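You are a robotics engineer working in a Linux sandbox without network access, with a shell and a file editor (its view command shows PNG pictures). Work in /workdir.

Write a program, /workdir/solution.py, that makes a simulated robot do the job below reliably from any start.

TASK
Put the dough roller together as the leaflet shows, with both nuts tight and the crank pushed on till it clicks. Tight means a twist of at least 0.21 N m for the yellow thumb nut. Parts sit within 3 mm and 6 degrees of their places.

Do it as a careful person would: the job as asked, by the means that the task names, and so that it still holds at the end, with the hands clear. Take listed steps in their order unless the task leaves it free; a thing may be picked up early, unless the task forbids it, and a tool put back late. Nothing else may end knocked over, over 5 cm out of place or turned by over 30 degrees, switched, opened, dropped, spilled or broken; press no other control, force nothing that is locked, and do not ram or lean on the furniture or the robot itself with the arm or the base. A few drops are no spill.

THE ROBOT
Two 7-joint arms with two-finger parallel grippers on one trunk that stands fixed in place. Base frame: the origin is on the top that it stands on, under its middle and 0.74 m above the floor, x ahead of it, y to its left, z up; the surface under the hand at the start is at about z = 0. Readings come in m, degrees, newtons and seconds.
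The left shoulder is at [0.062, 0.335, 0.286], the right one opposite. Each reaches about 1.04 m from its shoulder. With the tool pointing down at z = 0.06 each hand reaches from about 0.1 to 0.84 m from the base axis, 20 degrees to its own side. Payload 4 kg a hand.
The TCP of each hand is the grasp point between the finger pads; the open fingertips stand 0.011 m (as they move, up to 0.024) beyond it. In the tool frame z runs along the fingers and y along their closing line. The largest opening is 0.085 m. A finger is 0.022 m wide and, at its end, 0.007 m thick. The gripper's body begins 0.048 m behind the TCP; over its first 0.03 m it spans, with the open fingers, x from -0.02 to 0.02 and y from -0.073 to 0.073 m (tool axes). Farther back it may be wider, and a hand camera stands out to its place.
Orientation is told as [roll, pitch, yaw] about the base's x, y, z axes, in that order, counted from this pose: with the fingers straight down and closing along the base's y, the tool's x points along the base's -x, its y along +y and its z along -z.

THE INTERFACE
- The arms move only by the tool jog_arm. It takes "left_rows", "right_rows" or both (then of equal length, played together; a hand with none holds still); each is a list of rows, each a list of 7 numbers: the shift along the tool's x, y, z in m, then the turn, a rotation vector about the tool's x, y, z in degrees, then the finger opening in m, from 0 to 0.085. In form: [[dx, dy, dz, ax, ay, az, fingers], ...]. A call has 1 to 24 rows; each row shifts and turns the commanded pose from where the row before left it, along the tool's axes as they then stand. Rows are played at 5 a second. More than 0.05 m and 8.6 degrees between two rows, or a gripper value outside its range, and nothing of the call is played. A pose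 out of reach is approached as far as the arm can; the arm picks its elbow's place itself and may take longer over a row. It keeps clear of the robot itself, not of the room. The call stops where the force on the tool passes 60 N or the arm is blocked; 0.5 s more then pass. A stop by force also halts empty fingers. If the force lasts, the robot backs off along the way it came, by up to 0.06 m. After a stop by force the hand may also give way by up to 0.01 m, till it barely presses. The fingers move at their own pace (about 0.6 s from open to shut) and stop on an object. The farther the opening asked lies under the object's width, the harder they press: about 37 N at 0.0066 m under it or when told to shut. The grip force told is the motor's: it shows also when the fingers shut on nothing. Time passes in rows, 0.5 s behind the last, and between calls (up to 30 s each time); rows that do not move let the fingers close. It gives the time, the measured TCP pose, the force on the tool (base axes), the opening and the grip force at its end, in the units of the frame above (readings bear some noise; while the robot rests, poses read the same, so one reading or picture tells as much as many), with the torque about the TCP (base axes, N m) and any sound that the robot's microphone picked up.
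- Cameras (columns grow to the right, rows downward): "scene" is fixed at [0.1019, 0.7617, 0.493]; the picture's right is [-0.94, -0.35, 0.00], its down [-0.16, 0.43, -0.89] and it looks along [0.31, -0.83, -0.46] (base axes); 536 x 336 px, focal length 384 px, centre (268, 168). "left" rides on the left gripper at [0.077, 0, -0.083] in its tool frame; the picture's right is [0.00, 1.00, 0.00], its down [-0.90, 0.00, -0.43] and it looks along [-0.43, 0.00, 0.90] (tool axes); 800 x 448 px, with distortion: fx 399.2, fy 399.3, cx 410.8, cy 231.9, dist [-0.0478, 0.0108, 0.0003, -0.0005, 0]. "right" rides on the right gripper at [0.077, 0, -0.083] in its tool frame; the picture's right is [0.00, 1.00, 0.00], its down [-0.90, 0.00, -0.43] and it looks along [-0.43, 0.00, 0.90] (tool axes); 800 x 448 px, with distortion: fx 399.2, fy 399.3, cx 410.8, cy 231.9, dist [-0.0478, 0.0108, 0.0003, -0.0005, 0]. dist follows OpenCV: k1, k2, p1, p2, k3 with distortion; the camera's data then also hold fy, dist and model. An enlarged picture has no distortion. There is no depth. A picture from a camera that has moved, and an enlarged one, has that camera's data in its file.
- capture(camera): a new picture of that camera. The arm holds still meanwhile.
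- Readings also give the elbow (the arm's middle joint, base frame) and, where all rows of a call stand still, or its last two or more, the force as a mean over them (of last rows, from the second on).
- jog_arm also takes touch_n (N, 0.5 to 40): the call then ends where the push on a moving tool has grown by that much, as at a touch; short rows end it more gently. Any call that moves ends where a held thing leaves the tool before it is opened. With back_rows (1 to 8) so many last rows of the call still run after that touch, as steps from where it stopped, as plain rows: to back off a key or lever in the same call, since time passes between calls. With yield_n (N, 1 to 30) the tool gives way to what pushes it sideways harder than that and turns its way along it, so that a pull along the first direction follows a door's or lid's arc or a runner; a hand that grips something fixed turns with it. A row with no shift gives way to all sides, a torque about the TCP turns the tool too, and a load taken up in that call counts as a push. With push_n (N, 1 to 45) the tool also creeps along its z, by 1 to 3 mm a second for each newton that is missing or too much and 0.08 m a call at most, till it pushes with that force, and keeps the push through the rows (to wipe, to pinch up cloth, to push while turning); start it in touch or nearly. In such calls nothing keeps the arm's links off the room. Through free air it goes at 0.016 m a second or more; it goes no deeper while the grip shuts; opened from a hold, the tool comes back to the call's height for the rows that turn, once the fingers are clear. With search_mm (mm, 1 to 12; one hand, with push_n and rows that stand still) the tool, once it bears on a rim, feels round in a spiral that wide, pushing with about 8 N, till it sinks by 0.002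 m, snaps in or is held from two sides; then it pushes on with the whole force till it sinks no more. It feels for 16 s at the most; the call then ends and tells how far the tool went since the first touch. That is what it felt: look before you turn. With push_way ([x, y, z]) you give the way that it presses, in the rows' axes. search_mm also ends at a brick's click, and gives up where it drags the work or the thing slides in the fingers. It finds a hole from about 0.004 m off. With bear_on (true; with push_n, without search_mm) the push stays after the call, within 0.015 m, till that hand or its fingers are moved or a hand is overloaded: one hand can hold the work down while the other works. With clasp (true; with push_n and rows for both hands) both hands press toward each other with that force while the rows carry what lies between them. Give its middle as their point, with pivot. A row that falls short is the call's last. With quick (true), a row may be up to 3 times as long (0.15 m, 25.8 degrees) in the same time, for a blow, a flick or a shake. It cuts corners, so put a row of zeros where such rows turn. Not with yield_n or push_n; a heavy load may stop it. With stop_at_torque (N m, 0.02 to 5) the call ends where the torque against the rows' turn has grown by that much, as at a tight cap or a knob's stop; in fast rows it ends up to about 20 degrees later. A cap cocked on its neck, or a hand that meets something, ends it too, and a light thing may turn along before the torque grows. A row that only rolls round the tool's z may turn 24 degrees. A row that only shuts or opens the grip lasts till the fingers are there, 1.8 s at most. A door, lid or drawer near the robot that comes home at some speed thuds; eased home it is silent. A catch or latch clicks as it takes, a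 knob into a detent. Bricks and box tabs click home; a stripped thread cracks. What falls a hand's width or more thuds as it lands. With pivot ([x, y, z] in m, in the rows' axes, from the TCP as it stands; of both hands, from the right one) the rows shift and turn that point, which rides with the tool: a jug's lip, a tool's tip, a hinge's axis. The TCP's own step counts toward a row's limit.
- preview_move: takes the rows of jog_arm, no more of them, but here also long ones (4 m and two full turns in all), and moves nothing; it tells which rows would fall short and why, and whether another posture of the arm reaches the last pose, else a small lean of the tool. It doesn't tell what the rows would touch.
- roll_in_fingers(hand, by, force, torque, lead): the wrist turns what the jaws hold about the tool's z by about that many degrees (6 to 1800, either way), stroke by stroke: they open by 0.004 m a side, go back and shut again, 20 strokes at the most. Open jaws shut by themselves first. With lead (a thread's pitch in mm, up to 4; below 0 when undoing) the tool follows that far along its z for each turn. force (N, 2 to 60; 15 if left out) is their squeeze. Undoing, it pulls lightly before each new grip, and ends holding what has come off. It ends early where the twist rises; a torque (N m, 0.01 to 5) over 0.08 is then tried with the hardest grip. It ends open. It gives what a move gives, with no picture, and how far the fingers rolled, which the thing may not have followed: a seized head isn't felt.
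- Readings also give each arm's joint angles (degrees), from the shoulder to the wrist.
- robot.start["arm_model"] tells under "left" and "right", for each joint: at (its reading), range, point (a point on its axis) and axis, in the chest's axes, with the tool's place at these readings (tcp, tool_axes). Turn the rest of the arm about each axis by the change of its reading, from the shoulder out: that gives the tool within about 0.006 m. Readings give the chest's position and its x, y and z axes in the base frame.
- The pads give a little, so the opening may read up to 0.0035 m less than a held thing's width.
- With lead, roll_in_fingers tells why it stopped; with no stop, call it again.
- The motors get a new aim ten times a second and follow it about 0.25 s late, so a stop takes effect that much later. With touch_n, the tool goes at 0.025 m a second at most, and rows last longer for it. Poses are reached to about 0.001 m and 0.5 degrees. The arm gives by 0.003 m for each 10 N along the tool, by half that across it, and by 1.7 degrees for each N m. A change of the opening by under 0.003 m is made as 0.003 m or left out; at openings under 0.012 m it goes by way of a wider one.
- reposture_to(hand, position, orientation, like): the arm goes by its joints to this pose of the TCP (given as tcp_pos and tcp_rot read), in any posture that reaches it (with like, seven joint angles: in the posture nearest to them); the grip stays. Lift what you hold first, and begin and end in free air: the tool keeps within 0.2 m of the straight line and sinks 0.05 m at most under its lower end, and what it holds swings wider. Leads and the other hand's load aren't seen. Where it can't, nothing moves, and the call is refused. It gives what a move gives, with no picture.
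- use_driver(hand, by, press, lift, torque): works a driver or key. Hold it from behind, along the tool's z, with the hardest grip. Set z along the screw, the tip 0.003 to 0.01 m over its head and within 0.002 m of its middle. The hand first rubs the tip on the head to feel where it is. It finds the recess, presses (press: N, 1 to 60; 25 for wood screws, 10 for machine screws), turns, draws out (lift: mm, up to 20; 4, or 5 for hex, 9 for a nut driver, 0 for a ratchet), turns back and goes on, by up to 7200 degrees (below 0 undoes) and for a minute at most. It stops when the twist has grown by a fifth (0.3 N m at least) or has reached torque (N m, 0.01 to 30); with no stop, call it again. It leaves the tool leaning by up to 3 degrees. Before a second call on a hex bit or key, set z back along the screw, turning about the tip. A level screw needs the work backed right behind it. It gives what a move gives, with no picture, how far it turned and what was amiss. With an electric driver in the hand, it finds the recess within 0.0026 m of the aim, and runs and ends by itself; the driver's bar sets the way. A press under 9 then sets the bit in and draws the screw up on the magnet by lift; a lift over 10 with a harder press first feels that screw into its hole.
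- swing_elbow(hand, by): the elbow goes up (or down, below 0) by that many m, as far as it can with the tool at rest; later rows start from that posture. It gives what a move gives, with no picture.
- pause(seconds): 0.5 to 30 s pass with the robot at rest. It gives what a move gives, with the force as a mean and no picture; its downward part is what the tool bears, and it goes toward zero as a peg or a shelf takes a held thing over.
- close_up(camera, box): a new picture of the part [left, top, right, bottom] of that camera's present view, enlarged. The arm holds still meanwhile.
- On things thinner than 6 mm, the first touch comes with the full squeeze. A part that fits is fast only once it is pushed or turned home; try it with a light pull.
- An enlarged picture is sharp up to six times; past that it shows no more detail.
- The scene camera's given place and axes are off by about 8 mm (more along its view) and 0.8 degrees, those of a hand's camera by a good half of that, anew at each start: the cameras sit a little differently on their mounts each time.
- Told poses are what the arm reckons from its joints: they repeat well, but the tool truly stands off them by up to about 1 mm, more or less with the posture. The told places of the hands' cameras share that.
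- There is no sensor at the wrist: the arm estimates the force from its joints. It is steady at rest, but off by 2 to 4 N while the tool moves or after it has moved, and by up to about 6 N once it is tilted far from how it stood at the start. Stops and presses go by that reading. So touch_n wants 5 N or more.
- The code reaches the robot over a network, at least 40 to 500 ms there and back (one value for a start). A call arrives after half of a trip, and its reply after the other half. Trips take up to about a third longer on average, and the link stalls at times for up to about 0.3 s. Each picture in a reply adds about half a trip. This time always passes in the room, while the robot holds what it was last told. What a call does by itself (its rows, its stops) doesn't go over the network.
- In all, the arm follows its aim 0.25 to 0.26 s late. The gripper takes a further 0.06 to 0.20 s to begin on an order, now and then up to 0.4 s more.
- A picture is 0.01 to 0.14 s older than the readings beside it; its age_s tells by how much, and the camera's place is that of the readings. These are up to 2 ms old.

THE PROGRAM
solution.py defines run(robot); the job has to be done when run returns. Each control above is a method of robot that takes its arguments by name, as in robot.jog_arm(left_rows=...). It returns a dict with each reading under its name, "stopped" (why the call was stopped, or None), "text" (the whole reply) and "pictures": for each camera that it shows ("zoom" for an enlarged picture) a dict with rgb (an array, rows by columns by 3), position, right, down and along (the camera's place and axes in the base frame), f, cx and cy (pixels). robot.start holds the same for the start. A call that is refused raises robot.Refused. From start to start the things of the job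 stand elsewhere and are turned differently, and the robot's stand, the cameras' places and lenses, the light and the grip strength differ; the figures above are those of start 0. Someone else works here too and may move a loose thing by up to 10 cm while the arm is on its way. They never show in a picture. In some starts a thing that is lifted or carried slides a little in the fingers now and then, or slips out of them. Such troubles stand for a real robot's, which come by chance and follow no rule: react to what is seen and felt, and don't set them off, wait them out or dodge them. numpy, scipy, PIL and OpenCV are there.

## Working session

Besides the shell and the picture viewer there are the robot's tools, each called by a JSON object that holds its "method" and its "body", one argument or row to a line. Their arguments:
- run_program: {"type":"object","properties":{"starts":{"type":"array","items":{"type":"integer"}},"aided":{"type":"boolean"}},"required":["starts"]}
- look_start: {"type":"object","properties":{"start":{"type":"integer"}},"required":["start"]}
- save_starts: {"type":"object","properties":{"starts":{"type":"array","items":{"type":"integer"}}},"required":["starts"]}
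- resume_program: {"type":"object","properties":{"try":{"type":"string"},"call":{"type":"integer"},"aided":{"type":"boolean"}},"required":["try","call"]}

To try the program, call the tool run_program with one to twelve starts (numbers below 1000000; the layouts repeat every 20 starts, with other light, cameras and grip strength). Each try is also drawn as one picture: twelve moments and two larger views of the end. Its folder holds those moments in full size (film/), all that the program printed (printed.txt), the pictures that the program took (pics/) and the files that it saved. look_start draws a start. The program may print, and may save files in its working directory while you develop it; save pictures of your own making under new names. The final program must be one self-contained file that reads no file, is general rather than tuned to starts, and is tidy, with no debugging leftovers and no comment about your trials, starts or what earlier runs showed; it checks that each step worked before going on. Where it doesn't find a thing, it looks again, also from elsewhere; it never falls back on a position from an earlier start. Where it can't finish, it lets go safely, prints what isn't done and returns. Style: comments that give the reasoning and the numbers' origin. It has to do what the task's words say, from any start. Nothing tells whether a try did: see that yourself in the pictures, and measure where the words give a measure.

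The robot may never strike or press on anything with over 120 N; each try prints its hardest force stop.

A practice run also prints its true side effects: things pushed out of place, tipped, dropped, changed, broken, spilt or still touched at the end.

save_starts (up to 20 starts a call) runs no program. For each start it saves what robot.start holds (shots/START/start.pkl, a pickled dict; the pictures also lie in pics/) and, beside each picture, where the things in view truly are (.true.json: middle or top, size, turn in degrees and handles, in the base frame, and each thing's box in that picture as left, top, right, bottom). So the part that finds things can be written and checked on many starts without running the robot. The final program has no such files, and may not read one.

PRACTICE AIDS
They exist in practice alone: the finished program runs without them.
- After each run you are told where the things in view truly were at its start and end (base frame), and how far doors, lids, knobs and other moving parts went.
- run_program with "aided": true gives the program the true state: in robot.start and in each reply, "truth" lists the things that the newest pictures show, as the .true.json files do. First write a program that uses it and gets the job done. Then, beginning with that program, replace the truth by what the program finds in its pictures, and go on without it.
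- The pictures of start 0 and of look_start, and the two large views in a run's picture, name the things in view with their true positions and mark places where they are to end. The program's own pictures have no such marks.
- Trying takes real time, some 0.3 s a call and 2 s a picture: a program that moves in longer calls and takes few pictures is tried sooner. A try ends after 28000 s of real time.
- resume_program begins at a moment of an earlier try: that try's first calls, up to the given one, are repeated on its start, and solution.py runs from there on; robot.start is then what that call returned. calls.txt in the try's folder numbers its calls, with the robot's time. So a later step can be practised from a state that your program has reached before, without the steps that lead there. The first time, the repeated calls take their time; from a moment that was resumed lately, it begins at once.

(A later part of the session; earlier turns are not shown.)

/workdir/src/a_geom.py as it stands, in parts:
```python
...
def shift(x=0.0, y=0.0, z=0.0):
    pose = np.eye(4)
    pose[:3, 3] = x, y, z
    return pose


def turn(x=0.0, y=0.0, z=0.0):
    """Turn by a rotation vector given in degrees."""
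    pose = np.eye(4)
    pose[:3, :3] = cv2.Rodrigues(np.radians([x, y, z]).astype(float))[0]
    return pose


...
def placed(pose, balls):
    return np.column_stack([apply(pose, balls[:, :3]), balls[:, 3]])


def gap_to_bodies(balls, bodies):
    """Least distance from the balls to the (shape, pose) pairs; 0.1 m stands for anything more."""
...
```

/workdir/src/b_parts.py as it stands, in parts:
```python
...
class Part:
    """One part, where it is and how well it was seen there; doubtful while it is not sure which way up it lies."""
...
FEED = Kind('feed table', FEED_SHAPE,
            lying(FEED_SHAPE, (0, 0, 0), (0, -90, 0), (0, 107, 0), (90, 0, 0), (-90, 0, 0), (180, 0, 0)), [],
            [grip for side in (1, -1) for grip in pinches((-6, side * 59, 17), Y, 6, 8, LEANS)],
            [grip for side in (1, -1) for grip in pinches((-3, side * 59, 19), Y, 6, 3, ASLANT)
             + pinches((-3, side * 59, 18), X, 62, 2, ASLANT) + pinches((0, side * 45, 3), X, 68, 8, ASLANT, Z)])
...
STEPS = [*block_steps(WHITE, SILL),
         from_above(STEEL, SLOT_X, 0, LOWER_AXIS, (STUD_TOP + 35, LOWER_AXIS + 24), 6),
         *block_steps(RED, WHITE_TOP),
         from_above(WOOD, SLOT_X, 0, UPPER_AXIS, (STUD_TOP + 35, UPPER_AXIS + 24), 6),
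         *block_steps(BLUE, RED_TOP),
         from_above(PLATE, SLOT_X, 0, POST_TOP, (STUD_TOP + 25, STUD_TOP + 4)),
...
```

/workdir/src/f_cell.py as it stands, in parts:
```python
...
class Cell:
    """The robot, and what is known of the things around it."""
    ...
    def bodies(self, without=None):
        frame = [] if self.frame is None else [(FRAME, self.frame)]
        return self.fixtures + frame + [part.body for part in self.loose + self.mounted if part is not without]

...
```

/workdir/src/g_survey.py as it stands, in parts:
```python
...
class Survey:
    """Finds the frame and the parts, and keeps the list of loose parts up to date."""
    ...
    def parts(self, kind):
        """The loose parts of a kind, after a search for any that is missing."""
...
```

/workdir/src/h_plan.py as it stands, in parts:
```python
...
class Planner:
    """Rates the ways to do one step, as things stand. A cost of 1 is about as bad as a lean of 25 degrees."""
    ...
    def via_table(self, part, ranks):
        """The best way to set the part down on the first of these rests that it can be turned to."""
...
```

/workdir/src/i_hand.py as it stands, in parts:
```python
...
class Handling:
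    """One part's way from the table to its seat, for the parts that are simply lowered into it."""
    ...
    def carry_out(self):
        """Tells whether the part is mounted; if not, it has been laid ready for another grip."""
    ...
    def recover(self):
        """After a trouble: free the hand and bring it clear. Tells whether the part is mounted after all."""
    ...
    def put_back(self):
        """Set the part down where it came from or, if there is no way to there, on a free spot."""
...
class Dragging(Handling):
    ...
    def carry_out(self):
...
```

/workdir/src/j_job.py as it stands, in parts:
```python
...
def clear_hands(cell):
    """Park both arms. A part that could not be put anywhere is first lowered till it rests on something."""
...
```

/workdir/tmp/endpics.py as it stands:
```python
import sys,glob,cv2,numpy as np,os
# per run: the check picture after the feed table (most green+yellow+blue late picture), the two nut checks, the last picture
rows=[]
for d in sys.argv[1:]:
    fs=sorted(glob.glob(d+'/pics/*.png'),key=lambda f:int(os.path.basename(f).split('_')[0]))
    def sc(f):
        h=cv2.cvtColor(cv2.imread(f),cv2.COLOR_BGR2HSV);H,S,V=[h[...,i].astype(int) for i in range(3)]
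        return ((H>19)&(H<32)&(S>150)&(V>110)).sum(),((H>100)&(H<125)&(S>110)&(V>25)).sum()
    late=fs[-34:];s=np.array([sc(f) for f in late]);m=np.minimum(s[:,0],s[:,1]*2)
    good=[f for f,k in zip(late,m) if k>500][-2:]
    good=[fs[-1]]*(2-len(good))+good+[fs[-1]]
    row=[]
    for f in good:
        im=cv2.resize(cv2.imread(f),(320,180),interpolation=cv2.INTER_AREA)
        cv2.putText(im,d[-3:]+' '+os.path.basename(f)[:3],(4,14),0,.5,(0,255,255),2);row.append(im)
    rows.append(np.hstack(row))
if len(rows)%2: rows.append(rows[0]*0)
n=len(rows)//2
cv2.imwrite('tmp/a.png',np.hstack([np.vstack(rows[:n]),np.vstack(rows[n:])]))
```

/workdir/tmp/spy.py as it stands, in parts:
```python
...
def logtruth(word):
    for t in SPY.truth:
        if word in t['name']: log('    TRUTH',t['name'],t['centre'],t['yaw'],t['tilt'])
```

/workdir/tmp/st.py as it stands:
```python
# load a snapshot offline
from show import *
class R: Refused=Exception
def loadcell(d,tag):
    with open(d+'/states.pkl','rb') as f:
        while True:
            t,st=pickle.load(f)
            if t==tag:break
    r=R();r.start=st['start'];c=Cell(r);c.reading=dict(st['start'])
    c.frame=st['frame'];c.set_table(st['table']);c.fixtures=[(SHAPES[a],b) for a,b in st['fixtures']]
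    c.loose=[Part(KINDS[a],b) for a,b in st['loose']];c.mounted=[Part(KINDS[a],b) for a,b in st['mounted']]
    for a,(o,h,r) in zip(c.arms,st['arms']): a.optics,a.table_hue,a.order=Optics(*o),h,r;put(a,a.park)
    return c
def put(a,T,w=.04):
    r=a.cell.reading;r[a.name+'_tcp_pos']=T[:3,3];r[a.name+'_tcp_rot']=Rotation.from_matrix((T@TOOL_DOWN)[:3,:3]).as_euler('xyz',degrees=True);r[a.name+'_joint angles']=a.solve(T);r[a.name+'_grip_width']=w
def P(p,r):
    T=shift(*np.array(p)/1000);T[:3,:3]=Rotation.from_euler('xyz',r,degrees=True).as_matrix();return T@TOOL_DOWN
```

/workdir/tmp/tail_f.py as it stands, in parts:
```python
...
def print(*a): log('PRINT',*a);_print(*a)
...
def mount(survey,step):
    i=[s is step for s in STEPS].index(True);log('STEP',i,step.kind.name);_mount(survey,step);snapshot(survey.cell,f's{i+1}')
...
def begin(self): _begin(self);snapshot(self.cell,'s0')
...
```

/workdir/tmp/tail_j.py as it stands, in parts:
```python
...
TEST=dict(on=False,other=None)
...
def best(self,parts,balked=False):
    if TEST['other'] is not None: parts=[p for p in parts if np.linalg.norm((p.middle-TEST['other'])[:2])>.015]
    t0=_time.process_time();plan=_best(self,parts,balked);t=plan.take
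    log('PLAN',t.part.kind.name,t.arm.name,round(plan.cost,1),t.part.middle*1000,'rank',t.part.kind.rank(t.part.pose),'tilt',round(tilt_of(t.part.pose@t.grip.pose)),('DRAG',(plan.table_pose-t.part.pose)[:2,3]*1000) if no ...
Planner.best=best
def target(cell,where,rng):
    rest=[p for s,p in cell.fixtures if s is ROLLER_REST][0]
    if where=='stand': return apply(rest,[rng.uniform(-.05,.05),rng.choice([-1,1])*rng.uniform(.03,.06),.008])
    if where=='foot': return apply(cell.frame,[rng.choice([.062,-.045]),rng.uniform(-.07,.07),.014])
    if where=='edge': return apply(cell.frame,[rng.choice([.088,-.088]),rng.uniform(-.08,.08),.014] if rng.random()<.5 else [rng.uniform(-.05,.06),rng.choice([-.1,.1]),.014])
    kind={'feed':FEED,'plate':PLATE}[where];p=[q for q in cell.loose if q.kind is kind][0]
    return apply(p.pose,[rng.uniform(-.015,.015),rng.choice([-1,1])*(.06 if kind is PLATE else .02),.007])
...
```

```bash
cd /workdir; python3 - <<'E'
s=open('tmp/tail_j.py').read()
s=s[:s.index('def target(')]+'''def lay(survey,rank):
    cell=survey.cell;part=survey.parts(FEED)[0]
    plan=Planner(cell,STEPS[0],collections.Counter()).via_table(part,[rank])
    if plan is None: log('SKIP no plan to lay on',rank);return False
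    h=Handling(survey,STEPS[-2],plan)
    try: h.carry_out()
    except Trouble as t: log('SKIP',t);h.recover();return False
    return True
def run(robot):
    try:
        cell=Cell(Spy(robot));survey=Survey(cell);survey.begin();step=STEPS[-2]
        k=int(abs(robot.start['left_tcp_pos'][0])*1e4)%2
        for ranks in ((1,),(3+k,5),(2,),(4-k,)):
            if not all(lay(survey,r) for r in ranks): continue
            logtruth('feed');log('DROP feed table on',ranks,[t['tilt'] for t in SPY.truth if 'feed' in t['name']])
            for p in [p for p in cell.loose if p.kind is FEED]: cell.loose.remove(p);survey.last_seen[FEED]=p.middle
            survey.upset.add(FEED);TEST['on']=True
            try: mount(survey,step)
            except Got as got:
                h=got.args[0];log('GOT feed',ranks);TEST['on']=False;h.put_back()
            except Trouble as t: log('GOT NOT',ranks,t);logtruth('feed');break
            TEST['on']=False
        clear_hands(cell)
    except Exception: log(traceback.format_exc());print('CRASH')
'''
open('tmp/tail_l.py','w').write(s)
E
cat > tmp/t70.py <<'E'
from st import *
import time
for d in ('040_start113','040_start111','040_start127')[int(sys.argv[1])::2]:
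  for rank in range(1,6):
    out=[];rng=np.random.default_rng(rank)
    for k in range(5):
        c=loadcell('/workdir/runs/'+d,'s11');c.loose=[p for p in c.loose if p.kind is not FEED]
        while True:
            pose=shift(rng.uniform(.12,.5),rng.uniform(-.4,.45))@turn(z=rng.uniform(0,360))@FEED.rests[rank]
            if gap_to_bodies(placed(pose,FEED.balls),c.bodies())>.005 and min(np.linalg.norm((pose[:3,3]-a.shoulder)[:2]) for a in c.arms)>.15:break
        p=Part(FEED,pose,.7);c.loose.append(p);t0=time.process_time()
        try:
            plan=Planner(c,STEPS[-2],collections.Counter()).best([p]);t=plan.take
            out.append(('drag' if not t.grip.width else 'direct' if plan.goal is not None else f'{t.part.kind.name[:4]}>{t.part.kind.rank(plan.table_pose)}')+f'({time.process_time()-t0:.0f}s)')
        except Trouble: out.append('NONE')
    print(d[-3:],rank,*out,flush=True)
E
timeout 560 python3 tmp/t70.py 0 > tmp/r0.out 2>&1 & timeout 560 python3 tmp/t70.py 1 > tmp/r1.out 2>&1; wait; cat tmp/r0.out tmp/r1.out
```

```text
113 1 feed>0(1s) feed>0(3s) feed>0(5s) feed>0(4s) feed>0(7s)
113 2 feed>0(1s) feed>0(3s) feed>0(4s) drag(6s) feed>0(5s)
113 3 feed>3(10s) feed>0(8s) feed>3(10s) feed>0(3s) feed>0(8s)
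113 4 feed>0(6s) feed>4(13s) feed>0(9s) feed>0(4s) feed>0(4s)
113 5 feed>3(2s) feed>4(2s) feed>3(3s) feed>4(1s) feed>3(3s)
127 1 drag(11s) feed>0(2s) feed>0(7s) feed>0(4s) feed>0(15s)
127 2 feed>0(0s) feed>0(3s) cran>0(12s) feed>0(4s) feed>0(3s)
127 3 feed>3(11s) feed>0(8s) feed>3(11s) feed>0(2s) feed>0(6s)
127 4 drag(14s) feed>0(8s) feed>0(7s) feed>0(5s) feed>0(7s)
127 5 feed>3(2s) feed>3(3s) feed>4(2s) feed>3(3s) feed>3(2s)
111 1 feed>0(3s) drag(13s) feed>0(4s) drag(11s) feed>0(2s)
111 2 drag(8s) feed>0(5s) feed>0(6s) drag(6s) drag(10s)
111 3 feed>3(10s) feed>0(7s) feed>3(12s) feed>0(4s) feed>0(3s)
111 4 feed>4(11s) feed>0(5s) feed>0(5s) feed>0(3s) feed>0(7s)
111 5 feed>3(2s) feed>4(1s) feed>3(1s) feed>3(2s) feed>5(17s)
```

```bash
cd /workdir && cmp solution.py bak/final_038.py && echo same; ls runs | tail -20; ls tmp | head -150 | tr '\n' ' '; wc -l src/*.py; python3 tmp/endpics.py runs/039_*
```

```text
same
038_start514
038_start515
038_start516
038_start517
038_start518
038_start519
039_start400
039_start520
039_start521
039_start522
039_start523
039_start524
039_start525
039_start526
039_start527
039_start528
039_start529
040_start111
040_start113
040_start127
D_left.pkl D_right.pkl O.pkl a.png b.png base.py build.py cl cov_table0.txt data.py dev.py dev0.py e1.py e10.py e2.py e3.py e4.py e5.py e6.py e7.py e8.py e9.py ed.py endpics.py ev farside.py fd.pkl fd2.pkl ins kin.py lay.png lay.py lg m.py m2.py mont.py o0 o1 o1.txt o2 o2.txt r0.out r1.out seat.py show.py spy.py src_ctx2 st.py t1.py t10.py t11.py t12.py t13.py t14.py t2.py t20.py t21.py t22.py t23.py t24.py t25.py t26.py t27.py t3.py t30.py t31.py t32.py t33.py t34.py t35.py t4.py t40.py t41.py t42.py t43.py t44.py t45.py t46.py t47.py t48.py t49.py t5.py t6.py t60.py t61.py t62.py t63.py t64.out t64.py t65.py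 t66.py t67.py t68.py t69.py t7.py t70.py t8.py t9.py tail_a.py tail_b.py tail_c.py tail_d.py tail_f.py tail_g.py tail_h.py tail_i.py tail_j.py tail_k.py tail_l.py tail_survey.py unused.py    190 src/a_geom.py
   282 src/b_parts.py
   281 src/c_view.py
   236 src/d_arm.py
   294 src/e_find.py
   169 src/f_cell.py
   243 src/g_survey.py
   216 src/h_plan.py
   426 src/i_hand.py
    66 src/j_job.py
  2403 total
```

```bash
cd /workdir && cat tmp/build.py && cat tmp/spy.py && cat tmp/tail_f.py && cat tmp/tail_l.py && cat tmp/farside.py && cat tmp/ev
```

```text
import glob,sys,pickle,base64
a=sys.argv[1:]
s=''.join(open(f).read() for f in sorted(glob.glob('/workdir/src/*.py')))
st=None
if a and a[0]=='-r':
    with open(a[1]+'/states.pkl','rb') as f:
        while True:
            tag,st=pickle.load(f)
            if tag==a[2]:break
    print('resume at call',st['n']);a=a[3:]
for f in a: s+='\n\n'+open(f).read()
if a: s+='\nSTATE='+(f'pickle.loads(base64.b64decode({base64.b64encode(pickle.dumps(st))!r}))' if st else 'None')+'\n'
open('/workdir/solution.py','w').write(s)
import pickle,base64,traceback,time as _time
np.set_printoptions(precision=2,suppress=True,linewidth=220)
def log(*a): open('log.txt','a').write(' '.join(map(str,a))+'\n')
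SHAPES={k.name:k.shape for k in KIT};SHAPES.update(frame=FRAME,mast=MAST,leaflet=LEAFLET,rest=ROLLER_REST)
KINDS={k.name:k for k in KIT};SNAME={id(v):k for k,v in SHAPES.items()}
_View=View.__init__;VIEWS=[]
def _init(self,picture,*a):
    _View(self,picture,*a); self.picture=picture; self.n=SPY.n
View.__init__=_init
class Spy:
    def __init__(s,r,n=0,start=None):
        global SPY;SPY=s
        s._r=r; s._stops=None; s.n=n; s.truth=[]; s.start=start or r.start; s.Refused=r.Refused
    def __getattr__(s,n):
        f=getattr(s._r,n)
        def g(**k):
            try: r=f(**k)
            except s._r.Refused as e: log('REFUSED',n,e,{a:np.round(b,3) for a,b in k.items() if a in('position','like')}); s.n+=1; raise
            s.n+=1
            if 'truth' in r: s.truth=r['truth']
            h=k.get('hand') or ('left' if 'left_rows' in k else 'right' if 'right_rows' in k else None)
            ex={a:b for a,b in k.items() if a not in('hand','left_rows','right_rows','position','orientation','like','push_way')}
            if h and n!='preview_move':
                rows=k.get(h+'_rows')
                log(f'  #{s.n} t{r["time"]:.0f} {n[:3]} {h[0]}',len(rows) if rows else '',ex or '',(np.array(r[h+'_tcp_pos'])*1000).round(1),np.array(r[h+'_tcp_rot']),'F',np.array(r[h+'_contact_force']),'M',np.array(r[h+'_moment']),'w',round(r[h+'_grip_width']*1000,1),r[h+'_grip_force'],'J',np.array(r[h+'_joint angles']).round().astype(int) if n[:3]=='rep' else '',
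                    {a:b for a,b in r.items() if b is not None and not a.startswith(('left','right','chest','stopped ','stops so')) and a not in('time','text','pictures','truth')} or '')
            if 'search_mm' in k or n=='roll_in_fingers' or 'push_n' in k or 'sound' in r['text'].lower() or 'click' in r['text'].lower(): log('     TEXT',[l for l in r['text'].split('\n') if not l.startswith(('left_','right_','chest','time')) and 'joints allow' not in l])
            if n in('capture','close_up'): log(f'  #{s.n} {n}',ex)
            if r.get('stops so far')!=getattr(s,'_stops',None): s._stops=r.get('stops so far');log('FORCESTOP',s.n,s._stops)
            s.last=r
            return r
        return g
def save_view(v,bodies,tag):
    p={a:b for a,b in v.picture.items() if a!='rgb'};p['jpg']=cv2.imencode('.jpg',v.picture['rgb'],[1,95])[1]
    with open('fits.pkl','ab') as f: pickle.dump(dict(n=v.n,tag=tag,picture=p,pose=v.pose,f=v.f,hue=v.table_hue,robot=v.robot.astype(np.float32),bodies=[(SNAME.get(id(a),'frame'),b) for a,b in bodies],screens=[(SNAME[id(a)],b) for a,b in v.screens]),f)
def state(cell):
    st={k:v for k,v in SPY.start.items() if k not in('pictures','truth')};st['pictures']={c:{a:b for a,b in p.items() if a!='rgb'} for c,p in SPY.start['pictures'].items()}
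    return dict(n=SPY.n,start=st,frame=cell.frame,table=cell.table,fixtures=[(SNAME[id(a)],b) for a,b in cell.fixtures],loose=[(p.kind.name,p.pose) for p in cell.loose],mounted=[(p.kind.name,p.pose) for p in cell.mounted],arms=[(tuple(a.optics),a.table_hue,a.order) for a in cell.arms])
def snapshot(cell,tag):
    log('SNAP',tag,SPY.n)
    with open('states.pkl','ab') as f: pickle.dump((tag,state(cell)),f)
def restore(cell,st,reading):
    cell.reading=reading;cell.frame=st['frame'];cell.set_table(st['table']);cell.fixtures=[(SHAPES[a],b) for a,b in st['fixtures']]
    cell.loose=[Part(KINDS[a],b) for a,b in st['loose']];cell.mounted=[Part(KINDS[a],b) for a,b in st['mounted']]
    for a,(o,h,r) in zip(cell.arms,st['arms']): a.optics,a.table_hue,a.order=Optics(*o),h,r
_fit=fit;FITS=[]
def fit(views,shape,pose,slack,reach,count=300):
    out,q=_fit(views,shape,pose,slack,reach,count)
    if count==300 and reach<10 and shape is FRAME:
        import sys
        log('    fit',sys._getframe(1).f_code.co_name,SNAME[id(shape)],'q',round(q,2),'moved',((out-pose)[:3,3]*1000),rotvec(out@inv(pose)))
        save_view(views[0],[(shape,out)],SNAME[id(shape)])
    return out,q
_rejudged=rejudged
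def rejudged(ev,kind,pose):
    r=_rejudged(ev,kind,pose);JUDGED.append(f'{kind.name[:5]}:{r.score:.2f}')
    return r
JUDGED=[]
_notice=Survey.notice
def notice(self,views,*a):
    before={id(p):(p.kind.name,p.middle) for p in self.cell.loose};t0=_time.process_time()
    r=_notice(self,views,*a);now={id(p) for p in self.cell.loose}
    log('    notice',f'{_time.process_time()-t0:.1f}s',[JUDGED.pop(0) for _ in list(JUDGED)],'lost',[v for k,v in before.items() if k not in now],'new',[(p.kind.name,p.middle*1000,p.kind.rank(p.pose)) for p in self.cell.loose if id(p) not in before],'shifted',[(p.kind.name,(p.middle-before[id(p)][1])*1000) for p in self.cell.loose if id(p) in before and np.linalg.norm(p.middle-before[id(p)][1])>.002])
    for v in views: v.screens=[];save_view(v,[p.body for p in self.cell.loose],'notice')
    return r
Survey.notice=notice
def logtruth(word):
    for t in SPY.truth:
        if word in t['name']: log('    TRUTH',t['name'],t['centre'],t['yaw'],t['tilt'])

_print=print
def print(*a): log('PRINT',*a);_print(*a)
_mount=mount
def mount(survey,step):
    i=[s is step for s in STEPS].index(True);log('STEP',i,step.kind.name);_mount(survey,step);snapshot(survey.cell,f's{i+1}')
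_begin=Survey.begin
def begin(self): _begin(self);snapshot(self.cell,'s0')
Survey.begin=begin
_best=Planner.best
def best(self,parts,balked=False):
    t0=_time.process_time();plan=_best(self,parts,balked)
    log('PLAN',self.step.kind.name,plan.take.arm.name,round(plan.cost,1),plan.take.part.middle*1000,'rank',self.step.kind.rank(plan.take.part.pose),'tilt',round(tilt_of(plan.take.part.pose@plan.take.grip.pose)),'slide',plan.slide,'table' if plan.goal is None else '',f'{_time.process_time()-t0:.1f}s');return plan
Planner.best=best
_judged=judged;INS=[]
def judged(ev,kind,pose,reach,*a):
    r=_judged(ev,kind,pose,reach,*a)
    if a:INS.append((r,ev[0].view))
    return r
_inspect=Handling.inspect
def inspect(self):
    INS.clear();p=_inspect(self)
    for v in {id(v):v for _,v in INS}.values():
        b=max((r for r,w in INS if w is v),key=lambda r:r.score+r.sharpness);save_view(v,[(self.kind.shape,b.pose)],'inspect');log('    VIEW',v.n,round(b.score,2),round(b.sharpness,2))
    log('INSPECT',self.kind.name,None if p is None else ((p-self.plan.goal)[:3,3]*1000,rotvec(p@inv(self.plan.goal))),'frame',self.cell.frame[:2,3]*1000,round(heading(self.cell.frame),1));logtruth(self.kind.name[:4]);logtruth('frame');return p
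Handling.inspect=inspect
_see_load=Handling.see_load
def see_load(self,view):
    a=self.arm;before=a.pose@a.held;ok=_see_load(self,view);T=a.pose@a.held
    log('    fit see_load',self.kind.name,'q',round(_fit([view],self.kind.shape,T,spread(),1)[1],2),'moved',(T-before)[:3,3]*1000,rotvec(T@inv(before)));save_view(view,[(self.kind.shape,T)],self.kind.name);return ok
Handling.see_load=see_load
_insert=Handling.insert
def insert(self,*a):
    try:_insert(self,*a)
    finally:log('OFF',self.off_seat())
Handling.insert=insert
_examine=Survey.examine
def examine(self,part):
    _examine(self,part);p=self.cell.loose[-1];log('EXAMINE',part.kind.name,part.middle*1000,'->',p.kind.name,p.middle*1000,p.kind.rank(p.pose),round(heading(p.pose)));logtruth(part.kind.name[:4])
Survey.examine=examine
_run=run
def run(robot):
    try:
        if STATE is None: return _run(Spy(robot))
        cell=Cell(Spy(robot,STATE['n'],STATE['start']));restore(cell,STATE,robot.start);survey=Survey(cell)
        try:
            for step in STEPS[len(cell.mounted):]: mount(survey,step)
        except Trouble as t: print('Stopped',t)
        clear_hands(cell)
    except Exception: log(traceback.format_exc());print('CRASH')

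# practice only: put parts down in awkward places, and see whether they are got back into a mounting grip
class Got(Exception): pass
TEST=dict(on=False,other=None)
_approach=Handling.approach
def approach(self):
    if TEST['on']: raise Got(self)
    _approach(self)
Handling.approach=approach
_best2=Planner.best
def best(self,parts,balked=False):
    if TEST['other'] is not None: parts=[p for p in parts if np.linalg.norm((p.middle-TEST['other'])[:2])>.015]
    t0=_time.process_time();plan=_best(self,parts,balked);t=plan.take
    log('PLAN',t.part.kind.name,t.arm.name,round(plan.cost,1),t.part.middle*1000,'rank',t.part.kind.rank(t.part.pose),'tilt',round(tilt_of(t.part.pose@t.grip.pose)),('DRAG',(plan.table_pose-t.part.pose)[:2,3]*1000) if not t.grip.width else 'table' if plan.goal is None else '','balked' if balked else '',f'{_time.process_time()-t0:.0f}s');return plan
Planner.best=best
def lay(survey,rank):
    cell=survey.cell;part=survey.parts(FEED)[0]
    plan=Planner(cell,STEPS[0],collections.Counter()).via_table(part,[rank])
    if plan is None: log('SKIP no plan to lay on',rank);return False
    h=Handling(survey,STEPS[-2],plan)
    try: h.carry_out()
    except Trouble as t: log('SKIP',t);h.recover();return False
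    return True
def run(robot):
    try:
        cell=Cell(Spy(robot));survey=Survey(cell);survey.begin();step=STEPS[-2]
        k=int(abs(robot.start['left_tcp_pos'][0])*1e4)%2
        for ranks in ((1,),(3+k,5),(2,),(4-k,)):
            if not all(lay(survey,r) for r in ranks): continue
            logtruth('feed');log('DROP feed table on',ranks,[t['tilt'] for t in SPY.truth if 'feed' in t['name']])
            for p in [p for p in cell.loose if p.kind is FEED]: cell.loose.remove(p);survey.last_seen[FEED]=p.middle
            survey.upset.add(FEED);TEST['on']=True
            try: mount(survey,step)
            except Got as got:
                h=got.args[0];log('GOT feed',ranks);TEST['on']=False;h.put_back()
            except Trouble as t: log('GOT NOT',ranks,t);logtruth('feed');break
            TEST['on']=False
        clear_hands(cell)
    except Exception: log(traceback.format_exc());print('CRASH')
import sys,glob,cv2,numpy as np,os,json
# per run: the latest picture taken from the frame's +y side that shows blue, red and yellow
ims=[]
for d in sys.argv[1:]:
    fs=sorted(glob.glob(d+'/pics/*.png'),key=lambda f:int(os.path.basename(f).split('_')[0]));best=None
    for f in fs[-60:]:
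        if json.load(open(f[:-3]+'json'))['along'][1]>-.3: continue
        h=cv2.cvtColor(cv2.imread(f),cv2.COLOR_BGR2HSV);H,S,V=[h[...,i].astype(int) for i in range(3)]
        k=min(((H>19)&(H<32)&(S>150)&(V>110)).sum(),((H>100)&(H<125)&(S>110)&(V>25)).sum(),(((H<5)|(H>172))&(S>150)).sum())
        if k>400: best=f
    im=cv2.resize(cv2.imread(best or fs[-1]),(480,270),interpolation=cv2.INTER_AREA)
    cv2.putText(im,d[-3:]+' '+(os.path.basename(best)[:3] if best else 'none'),(4,14),0,.5,(0,255,255),2);ims.append(im)
while len(ims)%3: ims.append(ims[0]*0)
cv2.imwrite('tmp/b.png',np.vstack([np.hstack(ims[i:i+3]) for i in range(0,len(ims),3)]))
#!/bin/bash
# events
grep -E '^(STEP|PLAN|PRINT|EXAMINE|DROP|GOT|REFUSED|Trace)|TRUTH' $1/log.txt | sed -E "s/array//g; s/ +/ /g; s/([0-9])\.[0-9]+([] ])/\1\2/g; s/Trouble: //; s/ is not between the fingers as meant/ lost/" | grep -v -e '^STEP' -e TRUTH -e ' lost' -e '^REFUSED' | uniq -c | sed -E 's/^ +1 //; s/^ +//; s/ slide [0-9]+//' | cut -c1-${2:-120}
```

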